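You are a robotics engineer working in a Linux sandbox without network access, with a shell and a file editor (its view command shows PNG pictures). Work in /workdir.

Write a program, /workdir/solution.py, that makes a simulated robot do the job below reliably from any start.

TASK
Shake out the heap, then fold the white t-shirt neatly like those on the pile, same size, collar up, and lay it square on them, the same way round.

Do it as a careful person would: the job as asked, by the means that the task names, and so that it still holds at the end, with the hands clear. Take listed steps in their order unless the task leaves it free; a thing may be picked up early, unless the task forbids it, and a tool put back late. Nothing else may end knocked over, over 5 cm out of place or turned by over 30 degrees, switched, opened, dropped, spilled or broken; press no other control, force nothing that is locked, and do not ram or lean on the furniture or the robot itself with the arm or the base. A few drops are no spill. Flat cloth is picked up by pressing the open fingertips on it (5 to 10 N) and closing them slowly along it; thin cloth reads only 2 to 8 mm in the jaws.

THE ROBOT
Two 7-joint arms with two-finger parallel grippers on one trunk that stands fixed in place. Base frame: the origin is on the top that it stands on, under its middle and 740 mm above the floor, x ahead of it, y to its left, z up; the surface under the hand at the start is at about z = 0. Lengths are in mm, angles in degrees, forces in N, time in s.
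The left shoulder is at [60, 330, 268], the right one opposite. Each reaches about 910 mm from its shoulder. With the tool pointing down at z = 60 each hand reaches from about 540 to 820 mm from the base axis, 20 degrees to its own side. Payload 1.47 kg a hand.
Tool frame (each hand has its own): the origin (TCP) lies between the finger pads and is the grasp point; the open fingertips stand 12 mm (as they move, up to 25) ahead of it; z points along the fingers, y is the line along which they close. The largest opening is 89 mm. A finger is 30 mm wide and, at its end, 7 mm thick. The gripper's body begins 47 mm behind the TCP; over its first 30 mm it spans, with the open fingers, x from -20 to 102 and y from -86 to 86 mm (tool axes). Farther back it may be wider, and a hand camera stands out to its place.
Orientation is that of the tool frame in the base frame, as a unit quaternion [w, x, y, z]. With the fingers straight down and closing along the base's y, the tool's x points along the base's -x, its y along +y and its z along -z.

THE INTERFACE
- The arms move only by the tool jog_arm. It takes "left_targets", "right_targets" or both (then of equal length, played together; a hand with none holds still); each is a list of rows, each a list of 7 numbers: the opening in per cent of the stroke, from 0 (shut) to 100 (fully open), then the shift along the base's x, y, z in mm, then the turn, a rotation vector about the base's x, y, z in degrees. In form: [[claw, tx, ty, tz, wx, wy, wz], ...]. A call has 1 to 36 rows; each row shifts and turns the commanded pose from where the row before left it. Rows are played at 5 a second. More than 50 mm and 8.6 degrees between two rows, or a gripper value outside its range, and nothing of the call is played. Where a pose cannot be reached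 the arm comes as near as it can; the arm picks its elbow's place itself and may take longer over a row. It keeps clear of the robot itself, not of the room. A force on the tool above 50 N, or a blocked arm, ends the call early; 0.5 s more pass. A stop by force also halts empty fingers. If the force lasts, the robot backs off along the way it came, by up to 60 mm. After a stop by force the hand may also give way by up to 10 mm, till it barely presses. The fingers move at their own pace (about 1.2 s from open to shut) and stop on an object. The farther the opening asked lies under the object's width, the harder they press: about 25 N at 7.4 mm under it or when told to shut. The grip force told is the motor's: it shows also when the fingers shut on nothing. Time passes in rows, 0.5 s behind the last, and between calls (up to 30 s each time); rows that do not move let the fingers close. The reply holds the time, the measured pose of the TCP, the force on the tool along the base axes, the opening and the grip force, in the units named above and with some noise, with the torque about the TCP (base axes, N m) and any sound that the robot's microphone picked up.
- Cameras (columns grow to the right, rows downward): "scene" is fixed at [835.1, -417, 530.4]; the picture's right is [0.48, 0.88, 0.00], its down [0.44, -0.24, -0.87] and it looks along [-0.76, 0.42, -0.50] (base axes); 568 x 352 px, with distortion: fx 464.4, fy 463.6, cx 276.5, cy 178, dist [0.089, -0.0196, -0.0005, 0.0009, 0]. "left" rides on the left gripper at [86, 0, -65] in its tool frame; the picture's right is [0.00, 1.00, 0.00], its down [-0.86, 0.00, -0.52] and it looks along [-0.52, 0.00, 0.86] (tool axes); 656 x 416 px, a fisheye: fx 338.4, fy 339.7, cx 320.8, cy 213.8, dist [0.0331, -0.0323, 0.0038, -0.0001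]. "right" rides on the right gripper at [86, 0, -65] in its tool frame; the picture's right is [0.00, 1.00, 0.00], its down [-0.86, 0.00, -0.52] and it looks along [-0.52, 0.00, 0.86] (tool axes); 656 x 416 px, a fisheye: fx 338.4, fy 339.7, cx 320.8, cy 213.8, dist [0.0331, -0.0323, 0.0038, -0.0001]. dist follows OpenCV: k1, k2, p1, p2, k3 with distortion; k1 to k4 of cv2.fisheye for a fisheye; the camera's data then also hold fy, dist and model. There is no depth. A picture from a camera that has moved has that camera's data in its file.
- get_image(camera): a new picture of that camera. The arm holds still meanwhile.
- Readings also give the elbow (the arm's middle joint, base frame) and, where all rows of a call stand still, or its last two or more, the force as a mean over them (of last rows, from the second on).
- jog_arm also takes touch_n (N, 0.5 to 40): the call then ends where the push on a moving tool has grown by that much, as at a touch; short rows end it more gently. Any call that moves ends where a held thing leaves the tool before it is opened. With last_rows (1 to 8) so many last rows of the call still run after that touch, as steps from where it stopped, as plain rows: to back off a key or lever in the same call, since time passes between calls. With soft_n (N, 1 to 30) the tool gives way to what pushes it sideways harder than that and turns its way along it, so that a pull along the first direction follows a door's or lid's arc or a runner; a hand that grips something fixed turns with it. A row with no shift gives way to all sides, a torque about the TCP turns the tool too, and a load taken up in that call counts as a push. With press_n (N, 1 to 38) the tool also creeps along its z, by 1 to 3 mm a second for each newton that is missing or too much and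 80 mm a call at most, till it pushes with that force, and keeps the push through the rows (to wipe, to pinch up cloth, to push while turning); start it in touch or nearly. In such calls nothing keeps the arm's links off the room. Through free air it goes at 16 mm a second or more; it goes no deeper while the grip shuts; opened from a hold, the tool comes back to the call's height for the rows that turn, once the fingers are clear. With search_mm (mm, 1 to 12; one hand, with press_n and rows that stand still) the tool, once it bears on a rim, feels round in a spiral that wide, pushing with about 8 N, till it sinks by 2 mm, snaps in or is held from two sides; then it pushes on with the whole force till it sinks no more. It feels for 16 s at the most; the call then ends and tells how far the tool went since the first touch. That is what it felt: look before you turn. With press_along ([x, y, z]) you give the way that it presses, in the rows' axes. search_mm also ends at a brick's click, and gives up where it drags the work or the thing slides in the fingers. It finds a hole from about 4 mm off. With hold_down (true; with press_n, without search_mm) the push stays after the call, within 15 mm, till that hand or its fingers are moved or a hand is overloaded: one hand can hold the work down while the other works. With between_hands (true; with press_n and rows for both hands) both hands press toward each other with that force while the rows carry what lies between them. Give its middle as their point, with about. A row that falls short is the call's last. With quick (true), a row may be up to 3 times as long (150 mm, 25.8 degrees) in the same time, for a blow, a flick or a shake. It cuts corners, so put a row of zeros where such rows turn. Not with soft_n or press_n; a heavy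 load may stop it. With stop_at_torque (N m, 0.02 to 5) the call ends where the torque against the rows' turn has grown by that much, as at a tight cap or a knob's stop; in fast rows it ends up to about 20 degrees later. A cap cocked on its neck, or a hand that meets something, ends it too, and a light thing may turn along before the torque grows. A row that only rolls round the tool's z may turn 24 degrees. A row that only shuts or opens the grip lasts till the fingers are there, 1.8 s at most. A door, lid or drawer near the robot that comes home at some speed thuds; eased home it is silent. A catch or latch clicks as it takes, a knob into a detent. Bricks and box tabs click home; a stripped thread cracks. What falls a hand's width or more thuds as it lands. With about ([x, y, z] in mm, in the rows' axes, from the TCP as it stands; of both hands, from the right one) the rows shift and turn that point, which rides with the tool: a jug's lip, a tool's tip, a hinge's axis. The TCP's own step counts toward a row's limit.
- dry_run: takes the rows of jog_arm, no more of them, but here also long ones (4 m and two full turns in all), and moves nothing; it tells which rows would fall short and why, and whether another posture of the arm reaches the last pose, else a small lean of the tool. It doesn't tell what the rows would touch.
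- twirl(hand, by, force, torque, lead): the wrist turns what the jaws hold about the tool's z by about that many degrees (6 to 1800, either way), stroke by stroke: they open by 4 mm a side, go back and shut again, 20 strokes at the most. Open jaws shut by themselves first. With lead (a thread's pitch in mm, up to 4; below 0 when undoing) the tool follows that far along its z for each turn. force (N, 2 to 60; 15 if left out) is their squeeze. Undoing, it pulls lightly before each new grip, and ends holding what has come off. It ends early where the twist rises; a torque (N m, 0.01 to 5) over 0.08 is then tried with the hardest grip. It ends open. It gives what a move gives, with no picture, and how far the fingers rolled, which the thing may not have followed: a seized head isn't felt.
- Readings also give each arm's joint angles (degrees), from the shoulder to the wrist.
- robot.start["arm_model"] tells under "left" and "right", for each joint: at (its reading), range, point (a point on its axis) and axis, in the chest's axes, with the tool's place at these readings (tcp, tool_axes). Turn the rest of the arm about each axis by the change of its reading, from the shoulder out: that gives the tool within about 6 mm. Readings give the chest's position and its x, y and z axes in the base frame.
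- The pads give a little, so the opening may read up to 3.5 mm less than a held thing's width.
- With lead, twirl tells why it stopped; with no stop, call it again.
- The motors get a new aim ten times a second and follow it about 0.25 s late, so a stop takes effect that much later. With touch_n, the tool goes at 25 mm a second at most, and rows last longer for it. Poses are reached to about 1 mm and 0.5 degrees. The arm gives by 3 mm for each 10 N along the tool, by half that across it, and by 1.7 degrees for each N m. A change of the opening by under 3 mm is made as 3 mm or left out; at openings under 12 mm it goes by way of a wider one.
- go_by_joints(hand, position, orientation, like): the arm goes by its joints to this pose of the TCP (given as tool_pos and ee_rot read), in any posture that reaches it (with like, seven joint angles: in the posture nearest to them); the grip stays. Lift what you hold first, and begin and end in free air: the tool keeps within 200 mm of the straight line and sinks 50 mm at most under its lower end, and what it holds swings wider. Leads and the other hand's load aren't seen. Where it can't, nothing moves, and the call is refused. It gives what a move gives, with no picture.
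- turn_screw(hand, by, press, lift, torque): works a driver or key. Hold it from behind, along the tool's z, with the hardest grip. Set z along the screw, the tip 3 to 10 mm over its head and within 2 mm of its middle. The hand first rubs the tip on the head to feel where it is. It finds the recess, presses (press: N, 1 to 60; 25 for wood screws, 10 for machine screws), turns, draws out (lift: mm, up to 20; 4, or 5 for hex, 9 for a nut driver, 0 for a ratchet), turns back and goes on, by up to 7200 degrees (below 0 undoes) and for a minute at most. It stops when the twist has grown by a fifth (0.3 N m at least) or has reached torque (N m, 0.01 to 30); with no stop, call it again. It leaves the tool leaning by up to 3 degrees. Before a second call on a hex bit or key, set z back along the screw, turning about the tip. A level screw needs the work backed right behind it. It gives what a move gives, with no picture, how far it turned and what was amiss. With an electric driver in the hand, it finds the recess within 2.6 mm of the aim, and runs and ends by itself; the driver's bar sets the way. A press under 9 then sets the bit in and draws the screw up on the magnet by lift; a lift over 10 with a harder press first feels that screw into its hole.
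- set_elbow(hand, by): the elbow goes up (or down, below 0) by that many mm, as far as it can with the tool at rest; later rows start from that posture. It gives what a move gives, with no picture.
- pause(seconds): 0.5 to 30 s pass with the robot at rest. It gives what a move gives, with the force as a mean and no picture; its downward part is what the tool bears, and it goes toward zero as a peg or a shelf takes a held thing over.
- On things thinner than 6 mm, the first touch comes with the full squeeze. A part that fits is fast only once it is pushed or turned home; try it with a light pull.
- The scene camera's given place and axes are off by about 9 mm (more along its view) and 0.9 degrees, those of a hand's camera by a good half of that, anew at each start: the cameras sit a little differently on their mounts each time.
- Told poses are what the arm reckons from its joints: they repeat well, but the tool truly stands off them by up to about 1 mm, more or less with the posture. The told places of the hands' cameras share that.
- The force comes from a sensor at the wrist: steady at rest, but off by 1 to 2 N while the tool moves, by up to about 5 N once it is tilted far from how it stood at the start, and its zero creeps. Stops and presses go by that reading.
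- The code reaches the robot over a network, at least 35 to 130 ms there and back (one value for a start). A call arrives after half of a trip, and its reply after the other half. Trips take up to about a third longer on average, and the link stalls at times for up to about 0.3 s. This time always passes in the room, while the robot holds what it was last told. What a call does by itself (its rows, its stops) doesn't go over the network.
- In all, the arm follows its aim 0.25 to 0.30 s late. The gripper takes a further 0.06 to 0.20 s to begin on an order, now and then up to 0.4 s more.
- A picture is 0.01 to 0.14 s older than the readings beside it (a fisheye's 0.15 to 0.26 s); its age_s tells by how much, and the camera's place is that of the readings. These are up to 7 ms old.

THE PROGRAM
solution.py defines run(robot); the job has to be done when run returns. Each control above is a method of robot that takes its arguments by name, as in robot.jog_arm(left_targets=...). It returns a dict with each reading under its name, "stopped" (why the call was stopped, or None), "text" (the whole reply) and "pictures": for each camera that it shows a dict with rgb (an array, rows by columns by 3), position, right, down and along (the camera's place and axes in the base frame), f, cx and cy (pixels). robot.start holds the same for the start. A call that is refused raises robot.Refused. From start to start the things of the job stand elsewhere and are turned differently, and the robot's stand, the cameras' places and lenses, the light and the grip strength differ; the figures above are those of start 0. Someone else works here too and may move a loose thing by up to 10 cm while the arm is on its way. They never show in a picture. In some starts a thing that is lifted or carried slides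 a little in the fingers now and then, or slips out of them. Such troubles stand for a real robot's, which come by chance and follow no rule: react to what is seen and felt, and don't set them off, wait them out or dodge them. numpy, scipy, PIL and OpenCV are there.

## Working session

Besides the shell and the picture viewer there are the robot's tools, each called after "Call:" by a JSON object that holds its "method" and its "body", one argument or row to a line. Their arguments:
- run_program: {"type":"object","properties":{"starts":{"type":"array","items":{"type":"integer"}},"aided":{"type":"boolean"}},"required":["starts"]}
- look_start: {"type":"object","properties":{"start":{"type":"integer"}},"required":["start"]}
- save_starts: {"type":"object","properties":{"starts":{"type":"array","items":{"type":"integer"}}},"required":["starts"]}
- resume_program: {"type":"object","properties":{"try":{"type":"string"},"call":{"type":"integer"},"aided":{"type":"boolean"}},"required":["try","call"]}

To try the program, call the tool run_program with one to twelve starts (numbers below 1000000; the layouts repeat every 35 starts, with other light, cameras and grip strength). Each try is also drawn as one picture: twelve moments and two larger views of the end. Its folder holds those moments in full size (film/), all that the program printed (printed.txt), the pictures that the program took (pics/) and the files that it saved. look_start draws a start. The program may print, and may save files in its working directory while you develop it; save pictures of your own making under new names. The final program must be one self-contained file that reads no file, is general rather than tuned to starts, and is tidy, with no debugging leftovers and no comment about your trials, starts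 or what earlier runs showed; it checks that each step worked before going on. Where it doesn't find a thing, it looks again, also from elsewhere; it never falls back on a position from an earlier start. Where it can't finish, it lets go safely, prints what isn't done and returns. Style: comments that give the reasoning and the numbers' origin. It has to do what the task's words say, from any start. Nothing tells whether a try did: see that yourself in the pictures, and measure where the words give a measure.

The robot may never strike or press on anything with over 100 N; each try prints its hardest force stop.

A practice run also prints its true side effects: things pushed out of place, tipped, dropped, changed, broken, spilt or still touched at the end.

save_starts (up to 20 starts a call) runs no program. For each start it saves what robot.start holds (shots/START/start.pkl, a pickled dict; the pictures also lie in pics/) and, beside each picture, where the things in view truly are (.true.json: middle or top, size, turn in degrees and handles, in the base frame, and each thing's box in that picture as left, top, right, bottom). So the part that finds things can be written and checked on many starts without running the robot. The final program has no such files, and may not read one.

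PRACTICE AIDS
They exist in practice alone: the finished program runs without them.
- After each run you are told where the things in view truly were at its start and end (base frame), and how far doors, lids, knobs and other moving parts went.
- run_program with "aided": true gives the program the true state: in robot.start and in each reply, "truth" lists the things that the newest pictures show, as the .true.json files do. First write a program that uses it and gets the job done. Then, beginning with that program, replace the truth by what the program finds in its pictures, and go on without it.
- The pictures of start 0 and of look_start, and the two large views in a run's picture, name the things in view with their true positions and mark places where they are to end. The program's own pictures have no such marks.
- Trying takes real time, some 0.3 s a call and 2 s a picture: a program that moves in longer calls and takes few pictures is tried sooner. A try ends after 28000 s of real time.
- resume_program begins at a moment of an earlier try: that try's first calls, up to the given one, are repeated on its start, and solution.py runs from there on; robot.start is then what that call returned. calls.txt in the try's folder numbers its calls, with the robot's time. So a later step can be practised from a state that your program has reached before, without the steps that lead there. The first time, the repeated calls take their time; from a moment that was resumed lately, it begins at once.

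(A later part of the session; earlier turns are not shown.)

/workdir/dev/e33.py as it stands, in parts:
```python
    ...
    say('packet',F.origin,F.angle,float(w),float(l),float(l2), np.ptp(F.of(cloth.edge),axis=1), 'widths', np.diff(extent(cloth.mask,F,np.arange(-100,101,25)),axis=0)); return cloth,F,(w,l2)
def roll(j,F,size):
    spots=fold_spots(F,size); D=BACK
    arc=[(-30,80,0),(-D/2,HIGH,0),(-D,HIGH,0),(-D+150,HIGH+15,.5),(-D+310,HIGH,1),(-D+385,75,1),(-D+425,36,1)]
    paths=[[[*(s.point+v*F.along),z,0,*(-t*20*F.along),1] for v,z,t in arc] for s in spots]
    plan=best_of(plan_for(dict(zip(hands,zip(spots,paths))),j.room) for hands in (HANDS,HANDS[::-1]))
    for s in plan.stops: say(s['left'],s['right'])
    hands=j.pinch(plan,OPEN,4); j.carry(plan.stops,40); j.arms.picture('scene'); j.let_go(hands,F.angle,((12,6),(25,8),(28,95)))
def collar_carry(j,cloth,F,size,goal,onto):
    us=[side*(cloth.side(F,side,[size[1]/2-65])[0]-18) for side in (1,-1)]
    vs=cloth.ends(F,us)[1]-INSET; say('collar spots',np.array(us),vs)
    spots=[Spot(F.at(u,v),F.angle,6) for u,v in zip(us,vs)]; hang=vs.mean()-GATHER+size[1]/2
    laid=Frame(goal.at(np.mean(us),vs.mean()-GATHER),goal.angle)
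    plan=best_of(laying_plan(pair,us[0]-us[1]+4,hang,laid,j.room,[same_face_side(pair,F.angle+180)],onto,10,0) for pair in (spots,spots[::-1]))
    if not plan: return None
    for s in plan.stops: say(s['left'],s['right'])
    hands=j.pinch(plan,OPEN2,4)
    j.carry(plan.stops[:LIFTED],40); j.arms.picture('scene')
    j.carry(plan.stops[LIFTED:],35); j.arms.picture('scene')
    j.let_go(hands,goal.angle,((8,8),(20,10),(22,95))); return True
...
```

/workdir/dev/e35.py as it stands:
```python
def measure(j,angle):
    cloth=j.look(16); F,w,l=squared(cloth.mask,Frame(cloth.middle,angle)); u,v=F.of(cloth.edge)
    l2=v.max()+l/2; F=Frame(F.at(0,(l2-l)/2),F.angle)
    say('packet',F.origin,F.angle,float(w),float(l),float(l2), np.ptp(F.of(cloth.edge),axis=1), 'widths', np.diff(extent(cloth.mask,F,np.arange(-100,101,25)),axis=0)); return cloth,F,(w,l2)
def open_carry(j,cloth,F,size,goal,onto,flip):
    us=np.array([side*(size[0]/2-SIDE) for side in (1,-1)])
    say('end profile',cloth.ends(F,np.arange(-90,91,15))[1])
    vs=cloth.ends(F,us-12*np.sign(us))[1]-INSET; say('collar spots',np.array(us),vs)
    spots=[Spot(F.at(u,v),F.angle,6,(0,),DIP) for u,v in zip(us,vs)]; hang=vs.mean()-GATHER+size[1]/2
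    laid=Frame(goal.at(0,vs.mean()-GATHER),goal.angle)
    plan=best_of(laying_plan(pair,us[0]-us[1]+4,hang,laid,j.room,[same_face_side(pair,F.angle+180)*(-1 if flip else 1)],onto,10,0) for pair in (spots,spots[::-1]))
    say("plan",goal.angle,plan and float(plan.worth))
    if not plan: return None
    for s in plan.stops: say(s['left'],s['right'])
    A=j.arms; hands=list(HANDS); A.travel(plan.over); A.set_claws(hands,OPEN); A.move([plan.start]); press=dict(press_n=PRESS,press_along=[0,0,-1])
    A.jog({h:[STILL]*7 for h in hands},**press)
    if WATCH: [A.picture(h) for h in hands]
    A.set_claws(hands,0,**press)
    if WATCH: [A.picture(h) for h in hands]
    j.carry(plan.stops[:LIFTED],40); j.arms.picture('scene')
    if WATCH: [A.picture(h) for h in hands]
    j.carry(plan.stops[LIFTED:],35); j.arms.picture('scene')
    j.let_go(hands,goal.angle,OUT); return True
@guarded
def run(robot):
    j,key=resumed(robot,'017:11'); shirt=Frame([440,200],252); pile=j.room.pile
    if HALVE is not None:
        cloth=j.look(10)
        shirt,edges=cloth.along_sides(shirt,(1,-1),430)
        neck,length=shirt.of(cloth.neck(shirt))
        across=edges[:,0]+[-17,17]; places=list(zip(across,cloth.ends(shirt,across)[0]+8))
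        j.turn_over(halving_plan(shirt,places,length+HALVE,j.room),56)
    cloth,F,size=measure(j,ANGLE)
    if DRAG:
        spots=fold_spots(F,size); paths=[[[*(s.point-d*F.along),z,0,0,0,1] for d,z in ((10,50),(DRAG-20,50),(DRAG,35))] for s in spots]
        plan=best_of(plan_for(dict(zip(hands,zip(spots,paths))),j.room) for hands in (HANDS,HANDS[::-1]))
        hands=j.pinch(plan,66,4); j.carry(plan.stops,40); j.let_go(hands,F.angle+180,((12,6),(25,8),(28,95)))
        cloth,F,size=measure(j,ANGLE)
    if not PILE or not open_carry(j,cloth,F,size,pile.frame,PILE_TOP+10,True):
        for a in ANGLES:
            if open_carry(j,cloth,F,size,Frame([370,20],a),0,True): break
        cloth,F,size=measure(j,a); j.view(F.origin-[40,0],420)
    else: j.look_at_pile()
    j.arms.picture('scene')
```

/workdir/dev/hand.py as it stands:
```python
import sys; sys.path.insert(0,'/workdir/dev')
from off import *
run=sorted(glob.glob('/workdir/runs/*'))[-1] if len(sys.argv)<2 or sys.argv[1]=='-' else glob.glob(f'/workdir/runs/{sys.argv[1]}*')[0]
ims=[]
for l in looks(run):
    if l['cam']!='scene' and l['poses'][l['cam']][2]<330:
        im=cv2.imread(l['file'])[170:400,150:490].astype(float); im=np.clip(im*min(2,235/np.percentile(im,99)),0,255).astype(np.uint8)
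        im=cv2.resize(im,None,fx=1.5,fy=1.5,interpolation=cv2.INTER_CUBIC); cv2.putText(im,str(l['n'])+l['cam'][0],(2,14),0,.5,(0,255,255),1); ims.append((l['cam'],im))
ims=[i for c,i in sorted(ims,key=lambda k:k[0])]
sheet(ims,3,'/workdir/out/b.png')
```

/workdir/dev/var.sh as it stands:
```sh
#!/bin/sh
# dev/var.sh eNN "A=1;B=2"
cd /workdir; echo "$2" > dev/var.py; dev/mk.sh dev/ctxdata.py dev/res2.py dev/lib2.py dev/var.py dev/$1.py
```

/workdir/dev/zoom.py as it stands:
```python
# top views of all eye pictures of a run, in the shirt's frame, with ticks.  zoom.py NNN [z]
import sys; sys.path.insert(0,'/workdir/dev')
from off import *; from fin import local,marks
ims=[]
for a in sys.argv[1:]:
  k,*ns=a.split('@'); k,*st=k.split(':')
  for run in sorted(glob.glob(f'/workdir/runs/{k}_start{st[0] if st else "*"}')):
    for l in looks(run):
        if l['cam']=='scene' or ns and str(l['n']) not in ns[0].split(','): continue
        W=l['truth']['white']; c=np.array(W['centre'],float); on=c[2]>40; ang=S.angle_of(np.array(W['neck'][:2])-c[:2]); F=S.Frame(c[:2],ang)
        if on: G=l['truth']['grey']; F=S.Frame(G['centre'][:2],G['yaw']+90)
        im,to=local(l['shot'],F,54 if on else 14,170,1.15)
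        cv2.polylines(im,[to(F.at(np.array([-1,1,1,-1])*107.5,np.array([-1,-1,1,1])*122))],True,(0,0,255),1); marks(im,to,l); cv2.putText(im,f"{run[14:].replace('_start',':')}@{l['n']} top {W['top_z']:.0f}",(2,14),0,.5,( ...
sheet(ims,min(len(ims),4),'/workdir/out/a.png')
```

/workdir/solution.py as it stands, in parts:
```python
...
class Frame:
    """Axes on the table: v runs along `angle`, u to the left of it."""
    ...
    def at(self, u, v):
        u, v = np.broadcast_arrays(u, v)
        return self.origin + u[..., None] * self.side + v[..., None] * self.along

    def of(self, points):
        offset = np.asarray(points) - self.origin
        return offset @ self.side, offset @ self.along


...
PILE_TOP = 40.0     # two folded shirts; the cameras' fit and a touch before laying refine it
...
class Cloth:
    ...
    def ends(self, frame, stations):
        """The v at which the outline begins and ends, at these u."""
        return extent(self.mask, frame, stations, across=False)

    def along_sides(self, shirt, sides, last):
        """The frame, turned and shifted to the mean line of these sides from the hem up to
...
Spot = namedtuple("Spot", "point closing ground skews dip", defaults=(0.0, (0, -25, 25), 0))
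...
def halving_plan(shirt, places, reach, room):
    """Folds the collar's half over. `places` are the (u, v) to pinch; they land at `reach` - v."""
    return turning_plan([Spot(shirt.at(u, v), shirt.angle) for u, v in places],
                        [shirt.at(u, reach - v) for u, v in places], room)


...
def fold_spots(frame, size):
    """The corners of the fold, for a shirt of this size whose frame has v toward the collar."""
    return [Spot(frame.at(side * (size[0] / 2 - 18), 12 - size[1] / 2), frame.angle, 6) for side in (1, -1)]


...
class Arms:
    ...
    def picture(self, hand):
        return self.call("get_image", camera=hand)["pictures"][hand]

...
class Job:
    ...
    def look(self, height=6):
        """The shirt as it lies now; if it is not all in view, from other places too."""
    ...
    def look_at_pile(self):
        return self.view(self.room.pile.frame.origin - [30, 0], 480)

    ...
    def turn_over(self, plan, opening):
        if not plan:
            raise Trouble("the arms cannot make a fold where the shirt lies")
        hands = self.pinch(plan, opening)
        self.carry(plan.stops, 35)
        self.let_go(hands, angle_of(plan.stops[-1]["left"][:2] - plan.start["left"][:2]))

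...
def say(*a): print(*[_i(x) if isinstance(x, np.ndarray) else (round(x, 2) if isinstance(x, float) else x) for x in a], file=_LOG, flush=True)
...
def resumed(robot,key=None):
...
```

View /workdir/out/b.png

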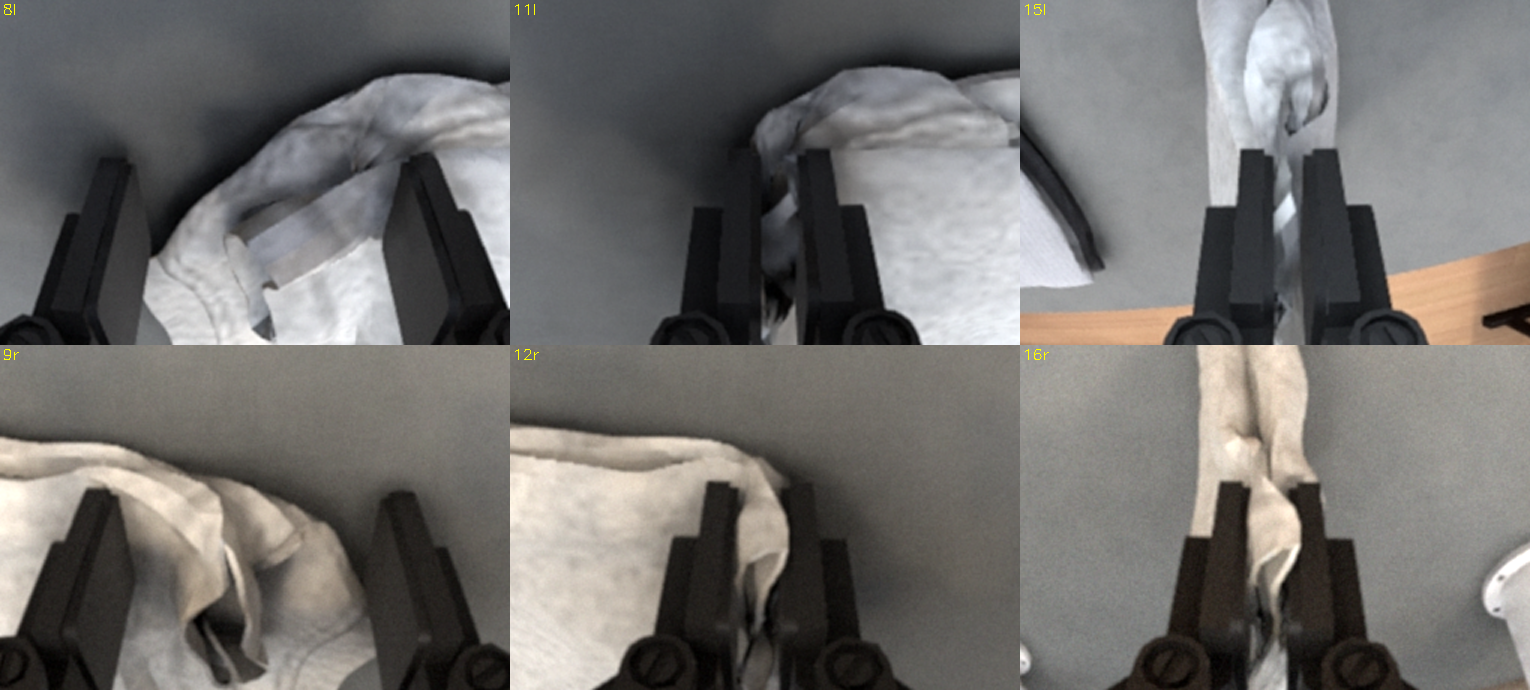

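View /workdir/out/a.png

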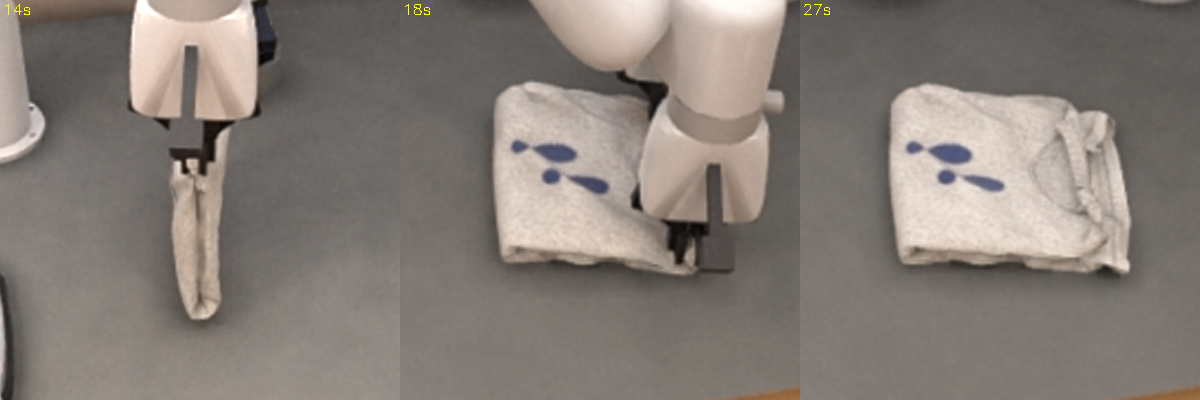

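```bash
cd /workdir; export OMP_NUM_THREADS=1 OPENBLAS_NUM_THREADS=1
grep -h "^[A-Z]*=" runs/043_start11/solution.py | tail -1; grep -v 'go_by\|^\[' runs/043_start11/log.txt | cut -c1-170 | head -30
python3 - <<'E'
s=open('dev/e35.py').read(); r=open('dev/e33.py').read()
roll=r[r.index('def roll'):r.index('def collar_carry')].replace('OPEN,4','ROPEN,4').replace("spots=fold_spots(F,size)","spots=[Spot(F.at(side*(size[0]/2-18),RINSET-size[1]/2),F.angle,6,(0,),RDIP) for side in (1,-1)]").replace("    for s in plan.stops: say(s['left'],s['right'])\n","")
s=s[:s.index('@guarded')]+roll+'''@guarded
def run(robot):
    j,key=resumed(robot,'017:11'); shirt=Frame([440,200],252); pile=j.room.pile; a=ANGLE
    if HALVE is not None:
        cloth=j.look(10)
        shirt,edges=cloth.along_sides(shirt,(1,-1),430)
        neck,length=shirt.of(cloth.neck(shirt))
        across=edges[:,0]+[-17,17]; places=list(zip(across,cloth.ends(shirt,across)[0]+8))
        j.turn_over(halving_plan(shirt,places,length+HALVE,j.room),56)
    cloth,F,size=measure(j,a)
    if ROLL:
        roll(j,F,size); cloth,F,size=measure(j,a+180)
    if not PILE or not open_carry(j,cloth,F,size,pile.frame,PILE_TOP+10,False):
        for a in ANGLES:
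            if open_carry(j,cloth,F,size,Frame([370,20],a),0,False): break
        cloth,F,size=measure(j,a)
    else: j.look_at_pile()
    j.arms.picture('scene')
'''
open('dev/e36.py','w').write(s)
E
dev/var.sh e36 "WATCH=1;PRESS=7;PILE=1;HALVE=10;ANGLE=252;ROLL=1;ROPEN=66;RINSET=12;RDIP=0;BACK=260;HIGH=150;SIDE=18;INSET=18;OPEN=66;GATHER=10;DIP=12;ANGLES=(150,130,110,90,72);OUT=((8,8),(20,10),(22,95))"
```

```text
ANGLE=252;ROLL=1;CARRY=1;BACK=180;HIGH=150;OPEN=60;OPEN2=70;INSET=14;GATHER=12
ctx 017:11
2 t=294 pic right own [272,-203,18] [353,-230,20] [398,-139,9] [325,-157,12] neck [303,-231,2] top 43.0
packet [332,-117] 251.89 199.0 232.0 241.34 [210,244] widths [196,197,197,199,203,197,209,199,168]
  pinch -9.19 ('l', [444, -39, 48, 187, -28, -3]) ('r', [289, 11, 48, 342, 0, 0])
5 [9] t=304 pinch<roll L[444,-39,136,187,-28,-3] w53.7 F[0,0,0] e3 R[289,11,136,342,0,0] w53.7 F[0,0,0] e2 
6 [12] t=305 pinch<roll L[443,-39,48,187,-28,-3] w53.7 F[0,0,0] e4 R[288,12,48,342,0,0] w53.7 F[0,0,0] e4 
7 [21] t=307 pinch<roll L[444,-40,29,187,-28,-3] w53.7 F[-1,0,1] e4 R[289,12,31,342,0,0] w54.0 F[0,0,4] e5 
8 [37] t=309 pinch<roll L[445,-40,31,187,-28,-3] w7.5 F[-1,0,6] e4 R[291,13,34,342,0,0] w7.5 F[1,-1,7] e5 
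9 [84] t=315 carry<roll L[368,-272,39,187,0,-28] w7.5 F[-1,3,8] e42 R[214,-222,37,342,-13,5] w6.3 F[1,3,12] e58 
10 t=315 pic scene own [322,-74,2] [411,-131,4] [394,-186,12] [348,-114,14] neck [380,-49,2] top 37.0
11 [103] t=318 let_go<roll L[368,-272,42,187,0,-28] w31.5 F[-1,0,2] e43 R[216,-223,39,342,-13,6] w31.2 F[0,0,1] e60 
12 [109] t=319 let_go<roll L[358,-298,128,187,0,-27] w31.2 F[-1,0,0] e23 R[201,-250,127,342,-19,2] w31.2 F[0,0,0] e87 
15 [114] t=328 hold_eye<view L[380,330,520,180,5,0] w31.2 F[-1,0,0] e0 R[300,0,630,180,28,5] w88.8 F[0,0,0] e2 
16 t=328 pic right own [315,-88,2] [403,-145,4] [385,-199,13] [340,-127,13] neck [373,-62,2] top 41.0
packet [321,-166] 424.84 213.0 255.0 263.76 [228,266] widths [200,202,206,213,214,220,218,209,188]
collar spots [96,-79] [83,99]
  pinch -5.19 ('l', [434, -110, 48, 155, -13, 6]) ('r', [269, -50, 48, 180, 14, 0])
19 [120] t=337 pinch<collar_carry L[434,-110,136,155,-13,6] w62.4 F[-1,1,0] e3 R[269,-50,136,180,14,0] w62.1 F[0,0,0] e4 
20 [122] t=338 pinch<collar_carry L[434,-110,48,155,-13,6] w62.4 F[0,0,0] e4 R[268,-50,47,180,14,0] w62.1 F[0,0,0] e3 
21 [132] t=340 pinch<collar_carry L[434,-111,28,155,-13,6] w62.4 F[-1,1,2] e4 R[269,-50,31,180,14,0] w62.4 F[0,-1,4] e1 
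22 [150] t=342 pinch<collar_carry L[435,-112,31,155,-12,5] w5.1 F[-2,0,6] e4 R[269,-50,35,180,14,0] w4.8 F[1,-1,6] e1 
23 [166] t=346 carry<collar_carry L[520,-194,296,212,9,-15] w4.5 F[-1,0,0] e11 R[379,-302,297,237,7,0] w4.5 F[1,1,0] e188 
25 [190] t=350 carry<collar_carry L[543,-329,296,269,21,-30] w3.9 F[-1,0,-1] e22 R[555,-505,297,294,0,-1] w4.5 F[0,1,0] e17 
26 t=350 pic scene own [393,-299,21] [452,-237,4] [508,-320,110] [486,-523,160] neck [530,-400,256] top 288.0
27 [210] t=353 carry<collar_carry L[324,-344,81,269,2,-5] w3.9 F[-1,0,0] e21 R[337,-523,81,294,0,0] w4.5 F[1,1,0] e31 
28 t=353 pic scene own [384,-304,25] [460,-238,4] [451,-351,46] [444,-523,3] neck [310,-417,46] top 87.0
29 [219] t=355 let_go<collar_carry L[324,-344,81,269,2,-5] w30.9 F[0,1,0] e21 R[337,-523,81,294,0,0] w31.2 F[0,0,0] e31 
30 [225] t=356 let_go<collar_carry L[302,-346,176,269,2,-5] w30.9 F[0,1,0] e17 R[315,-525,176,294,0,0] w31.5 F[0,0,0] e71 
34 [232] t=366 hold_eye<view L[380,330,520,180,5,0] w31.2 F[0,0,0] e1 R[378,-419,480,180,25,0] w88.8 F[0,0,0] e4 
35 t=366 pic right own [384,-303,24] [460,-238,4] [451,-351,46] [444,-523,3] neck [307,-422,43] top 85.0
```

Call:
{"method": "resume_program", "body": {
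  "try": "038_start11",
  "call": 127,
  "aided": true
}}

```text
start 11: the program ran to its end; ended at 276 s after 8 calls; force stops 0; side effects: shirt is still touched; picture: runs/050_start11/film.png
truly, at the start (base frame, mm): white t-shirt middle [386.0, -70.0, 36.0], its own corners (two of the hem, then the upper outer ends) [[399.0, -139.0, 2.0], [369.0, -94.0, 2.0], [384.0, 38.0, 1.0], [463.0, -97.0, 11.0]], the middle of its top edge [393.0, -32.0, 40.0], 16% lying open; folded grey t-shirt middle [406.0, -427.0, 31.0], turned 95.0 degrees; folded black t-shirt middle [404.0, -422.0, 10.0], turned 92.0 degrees
truly, at the end (base frame, mm): white t-shirt middle [375.0, -14.0, 8.0], its own corners (two of the hem, then the upper outer ends) [[426.0, 226.0, 14.0], [499.0, 207.0, 17.0], [402.0, -129.0, 12.0], [324.0, -139.0, 21.0]], the middle of its top edge [304.0, -225.0, 2.0], 52% lying open
CRASH Trouble('a move ended early (stopped in row 1 (left hand): the held thing left the tool; the commanded pose is now the measured one)')
```

```bash
cd /workdir; export OMP_NUM_THREADS=1 OPENBLAS_NUM_THREADS=1; cut -c1-200 runs/050_start11/log.txt | grep -v 'go_by\|^\[\|pic left\|hold_eye\|let_go'; python3 dev/hand.py; python3 dev/zoom.py 050; python3 - <<'E'
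import cv2,numpy as np
a=cv2.imread('/workdir/out/a.png'); b=cv2.imread('/workdir/out/b.png'); w=max(a.shape[1],b.shape[1])
cv2.imwrite('/workdir/out/a.png',np.vstack([np.pad(x,((0,0),(0,w-x.shape[1]),(0,0))) for x in (a,b)]))
E
```

```text
ctx 017:11
2 t=262 pic right own [421,203,6] [488,198,13] [403,-145,12] [324,-159,21] neck [308,-244,2] top 40.0
  pinch -10.05 ('l', [529, 187, 42, 186, -28, -3]) ('r', [378, 234, 42, 341, 0, 0])
5 [12] t=271 pinch<turn_over L[529,187,130,186,-28,-3] w49.5 F[0,0,0] e2 R[378,234,130,341,0,0] w49.5 F[0,0,0] e0 
6 [15] t=272 pinch<turn_over L[528,187,43,186,-28,-3] w49.5 F[0,0,0] e2 R[377,234,42,341,0,0] w49.5 F[0,0,0] e3 
7 [25] t=274 pinch<turn_over L[529,186,30,187,-28,-3] w50.1 F[-5,1,10] e2 R[378,235,27,341,0,0] w50.4 F[0,-1,6] e2 
8 [33] t=276 pinch<turn_over L[530,187,31,187,-27,-3] w2.7 F[0,0,2] e1 R[379,236,30,341,0,0] w3.6 F[0,0,2] e3 stopped in row 1 (left hand): the held thing left the tool; the commanded pose is now the 
Traceback (most recent call last):
  File "solution.py", line 1865, in run
    try: f(robot)
         ~^^^^^^^
  File "solution.py", line 1917, in run
    j.turn_over(halving_plan(shirt,places,length+HALVE,j.room),56)
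    ~~~~~~~~~~~^^^^^^^^^^^^^^^^^^^^^^^^^^^^^^^^^^^^^^^^^^^^^^^^^^^
  File "solution.py", line 1575, in turn_over
    hands = self.pinch(plan, opening)
  File "solution.py", line 1484, in pinch
    self.arms.set_claws(hands, 0, **press)
    ~~~~~~~~~~~~~~~~~~~^^^^^^^^^^^^^^^^^^^
  File "solution.py", line 1258, in set_claws
    self.jog({hand: [STILL] for hand in hands}, **options)
    ~~~~~~~~^^^^^^^^^^^^^^^^^^^^^^^^^^^^^^^^^^^^^^^^^^^^^^
  File "solution.py", line 1254, in jog
    raise Trouble(f"a move ended early ({reply['stopped'] or 'out of reach'})")
<run_path>.Trouble: a move ended early (stopped in row 1 (left hand): the held thing left the tool; the commanded pose is now the measured one)
Traceback (most recent call last):
  File "/workdir/dev/hand.py", line 10, in <module>
    sheet(ims,3,'/workdir/out/b.png')
    ~~~~~^^^^^^^^^^^^^^^^^^^^^^^^^^^^
  File "/workdir/dev/sheet.py", line 3, in sheet
    h=max(i.shape[0] for i in imgs); w=max(i.shape[1] for i in imgs)
ValueError: max() iterable argument is empty
```

View /workdir/out/a.png

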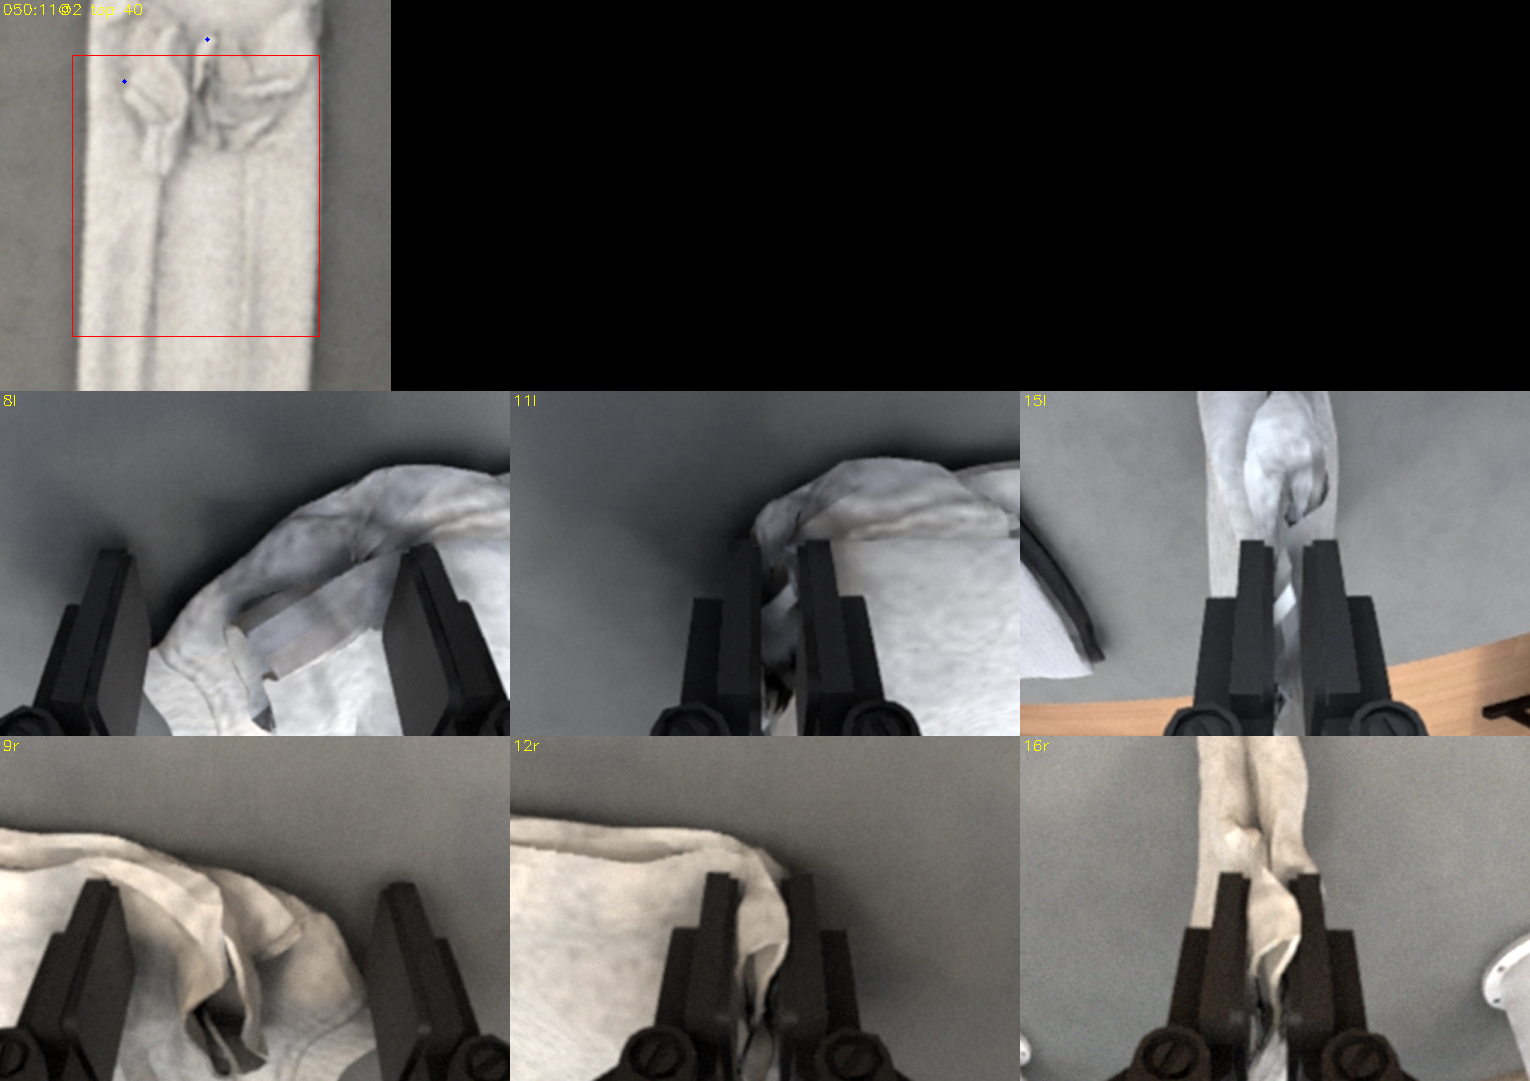

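```bash
cd /workdir; export OMP_NUM_THREADS=1 OPENBLAS_NUM_THREADS=1; cat dev/flaps.py dev/flat.py dev/fin.py; ls -d runs/017*
```

```text
# flat shirt, after flap 1, after flap 2, in the frame of the flat shirt
import sys,re; sys.path.insert(0,'/workdir/dev')
from off import *
from fin import marks
def view(shot,F,z,k=0.6):
    u=np.arange(250,-250,-1/k); v=np.arange(510,-30,-1/k); P=F.at(u[None],v[:,None]); at=shot.pixels(np.concatenate([P,np.full(P.shape[:2]+(1,),z)],-1)).astype(np.float32)
    im=cv2.remap(shot.picture['rgb'],at,None,cv2.INTER_CUBIC)[:,:,::-1].astype(float)
    return np.clip(im*225/np.percentile(im,98),0,255).astype(np.uint8).copy(),lambda p:np.round((np.array([250,510])-np.stack(F.of(p),-1))*k).astype(np.int32)
rows=[[],[],[]]
for s in sys.argv[2].split(','):
    run=f'runs/{sys.argv[1]}_start{s}'; L=looks(run); log=open(run+'/log.txt').read().split('\n')
    i=[k for k,x in enumerate(log) if x.startswith('flap ')][int(sys.argv[3]) if len(sys.argv)>3 else 0]; n=int([x for x in log[:i] if ' pic ' in x][-1].split()[0]); k=[l['n'] for l in L].index(n)
    print(s,[x for x in log[i:] if x.startswith(('flap','one flap','strip'))][:4])
    W=L[k]['truth']['white']; o=np.array(W['own_corners'])[:,:2]; F=S.Frame(o[:2].mean(0),S.angle_of(W['neck'][:2]-o[:2].mean(0)))
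    for r,l in zip(rows,L[k:k+3]):
        im,to=view(l['shot'],F,8); marks(im,to,l)
        for u in (-105,0,105): cv2.polylines(im,[to(F.at(u,np.array([-30,510])))],False,(0,0,255),1)
        cv2.putText(im,s,(2,14),0,.5,(0,255,255),1); r.append(im)
sheet(sum(rows,[]),len(rows[0]),'out/a.png')
# all looks with a hem: rectified, with the model outline
import sys; sys.path.insert(0,'/workdir/dev')
from off import *
ims=[]
for run in sorted(glob.glob(f'runs/{sys.argv[1]}_*')):
    log=open(run+'/log.txt').read().split('\n'); L={l['n']:l for l in looks(run)}
    for i,x in enumerate(log):
        if 'flat?' not in x: continue
        n=int([y for y in log[:i] if ' pic ' in y][-1].split()[0]); l=L[n]; v=[float(k) for k in x.split()[1:]]
        if v[0]>float(sys.argv[2]) : continue
        o=np.array(l['truth']['white']['own_corners'])[:,:2]; F=S.Frame(o[:2].mean(0),S.angle_of(l['truth']['white']['neck'][:2]-o[:2].mean(0))); k=0.36
        P=F.at(np.arange(260,-260,-1/k)[None],np.arange(530,-30,-1/k)[:,None]); at=l['shot'].pixels(np.concatenate([P,np.full(P.shape[:2]+(1,),6)],-1)).astype(np.float32)
        im=cv2.remap(l['shot'].picture['rgb'],at,None,cv2.INTER_CUBIC)[:,:,::-1].astype(float); im=np.clip(im*225/np.percentile(im,98),0,255).astype(np.uint8).copy()
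        cv2.putText(im,f"{run.split('start')[1]}:{n} {v[0]:.0f} {v[1]:.0f} {v[2]:.0f}",(2,12),0,.45,(0,255,255),1); ims.append(im)
sheet(ims,8,'out/a.png')
# result on the pile: top view with the true pile outline and measures.  fin.py 032 033 017:2
import sys; sys.path.insert(0,'/workdir/dev')
from off import *
def local(shot,F,z,half=190,k=1.0):
    g=np.arange(-half,half,1/k); P=F.at(-g[None],-g[:,None]); at=shot.pixels(np.concatenate([P,np.full(P.shape[:2]+(1,),z)],-1)).astype(np.float32)
    im=cv2.remap(shot.picture['rgb'],at,None,cv2.INTER_CUBIC)[:,:,::-1].astype(float); return np.clip(im*225/np.percentile(im,98),0,255).astype(np.uint8).copy(),lambda p:np.round((half-np.stack(F.of(p),-1))*k).astype(np.int32)
def marks(im,to,l):
    W=l['truth'].get('white')
    for c,col in zip(W['own_corners']+[W['neck']],[(0,0,255)]*2+[(255,0,0)]*2+[(0,200,0)]): cv2.circle(im,to(np.array(c[:2])).tolist(),2,col,-1)
def result(run,name,l=None):
    l=l or [l for l in looks(run) if l['cam']!='scene' and 'grey' in l['truth']][-1]; G=l['truth']['grey']; F=S.Frame(G['centre'][:2],G['yaw']+90); W=l['truth']['white']
    im,to=local(l['shot'],F,56,160); g=cv2.GaussianBlur(im.astype(np.float32).mean(2),(0,0),1); m=S.ndi.binary_fill_holes(g>0.8*np.median(g[100:220,100:220])); lab,n=S.ndi.label(S.ndi.binary_opening(m,iterations=2)); m=lab==lab[160,160]
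    txt=''
    if m.sum()>20000:
        r,c=np.nonzero(m); e=[]
        for M in (m,m[:,::-1],m.T,m.T[:,::-1]):
            rows=M[M.any(1)]; x=160-rows.argmax(1); k=len(x); e.append((np.median(x[k//6:-k//6]),x.max()))
        (_,_),(a,b),t=cv2.minAreaRect(np.column_stack([c,r]).astype(np.float32)); e=np.array(e)
        txt=f'size {e[0,0]+e[1,0]:.0f}x{e[2,0]+e[3,0]:.0f} edges(L,R,collar,fold) {(e[:,0]-[107.5,107.5,122,122]).round().astype(int).tolist()} max {(e[:,1]-[107.5,107.5,122,122]).round().astype(int).tolist()} turn {S.wrap(t,90):.0f} fill {m.sum()/a/b:.2f}'
    cv2.polylines(im,[to(F.at(np.array([-1,1,1,-1])*107.5,np.array([-1,-1,1,1])*122))],True,(0,0,255),1); marks(im,to,l); cv2.putText(im,name,(2,14),0,.5,(0,255,255),1)
    print(name,txt,'neck',np.round(F.of(np.array(W['neck'][:2]))).astype(int).tolist(),'top',W['top_z']); return im
if __name__=='__main__':
    ims=[]
    for a in sys.argv[1:]:
        k,*s=a.split(':')
        for run in ([f'runs/{k}_start{x}' for x in s[0].split(',')] if s else sorted(glob.glob(f'runs/{k}_*'))):
            try: ims.append(result(run,run[5:].replace('_start',':')))
            except Exception as e: print(run,repr(e))
    sheet(ims,min(len(ims),5 if len(ims)<11 else 6),'out/a.png')
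runs/017_start0
runs/017_start1
runs/017_start10
runs/017_start11
runs/017_start2
runs/017_start22
runs/017_start30
runs/017_start33
runs/017_start4
runs/017_start5
runs/017_start6
runs/017_start7
```

```bash
cd /workdir; export OMP_NUM_THREADS=1 OPENBLAS_NUM_THREADS=1; grep -lc '^flap ' runs/017_*/log.txt; python3 dev/flaps.py 017 $(grep -l '^flap ' runs/017_*/log.txt | sed 's/.*start//; s/\/.*//' | head -5 | paste -sd,) | cut -c1-100
```

```text
runs/017_start10/log.txt
runs/017_start11/log.txt
runs/017_start2/log.txt
runs/017_start30/log.txt
runs/017_start4/log.txt
runs/017_start5/log.txt
10 ['flap 1 [198,335,164,33] [118,122]', 'one flap [280,283] wanted [277,281]', 'flap -1 [183,346,13
11 ['flap 1 [194,335,169,40] [131,117]', 'one flap [284,286] wanted [277,281]', 'flap -1 [184,370,13
2 ['flap 1 [210,383,161,21] [112,123]', 'one flap [278,288] wanted [278,282]', 'flap -1 [169,368,133
30 ['flap 1 [229,380,167,14] [113,114]']
4 ['flap 1 [213,385,167,22] [118,118]', 'one flap [275,282] wanted [278,282]', 'flap -1 [163,335,133
```

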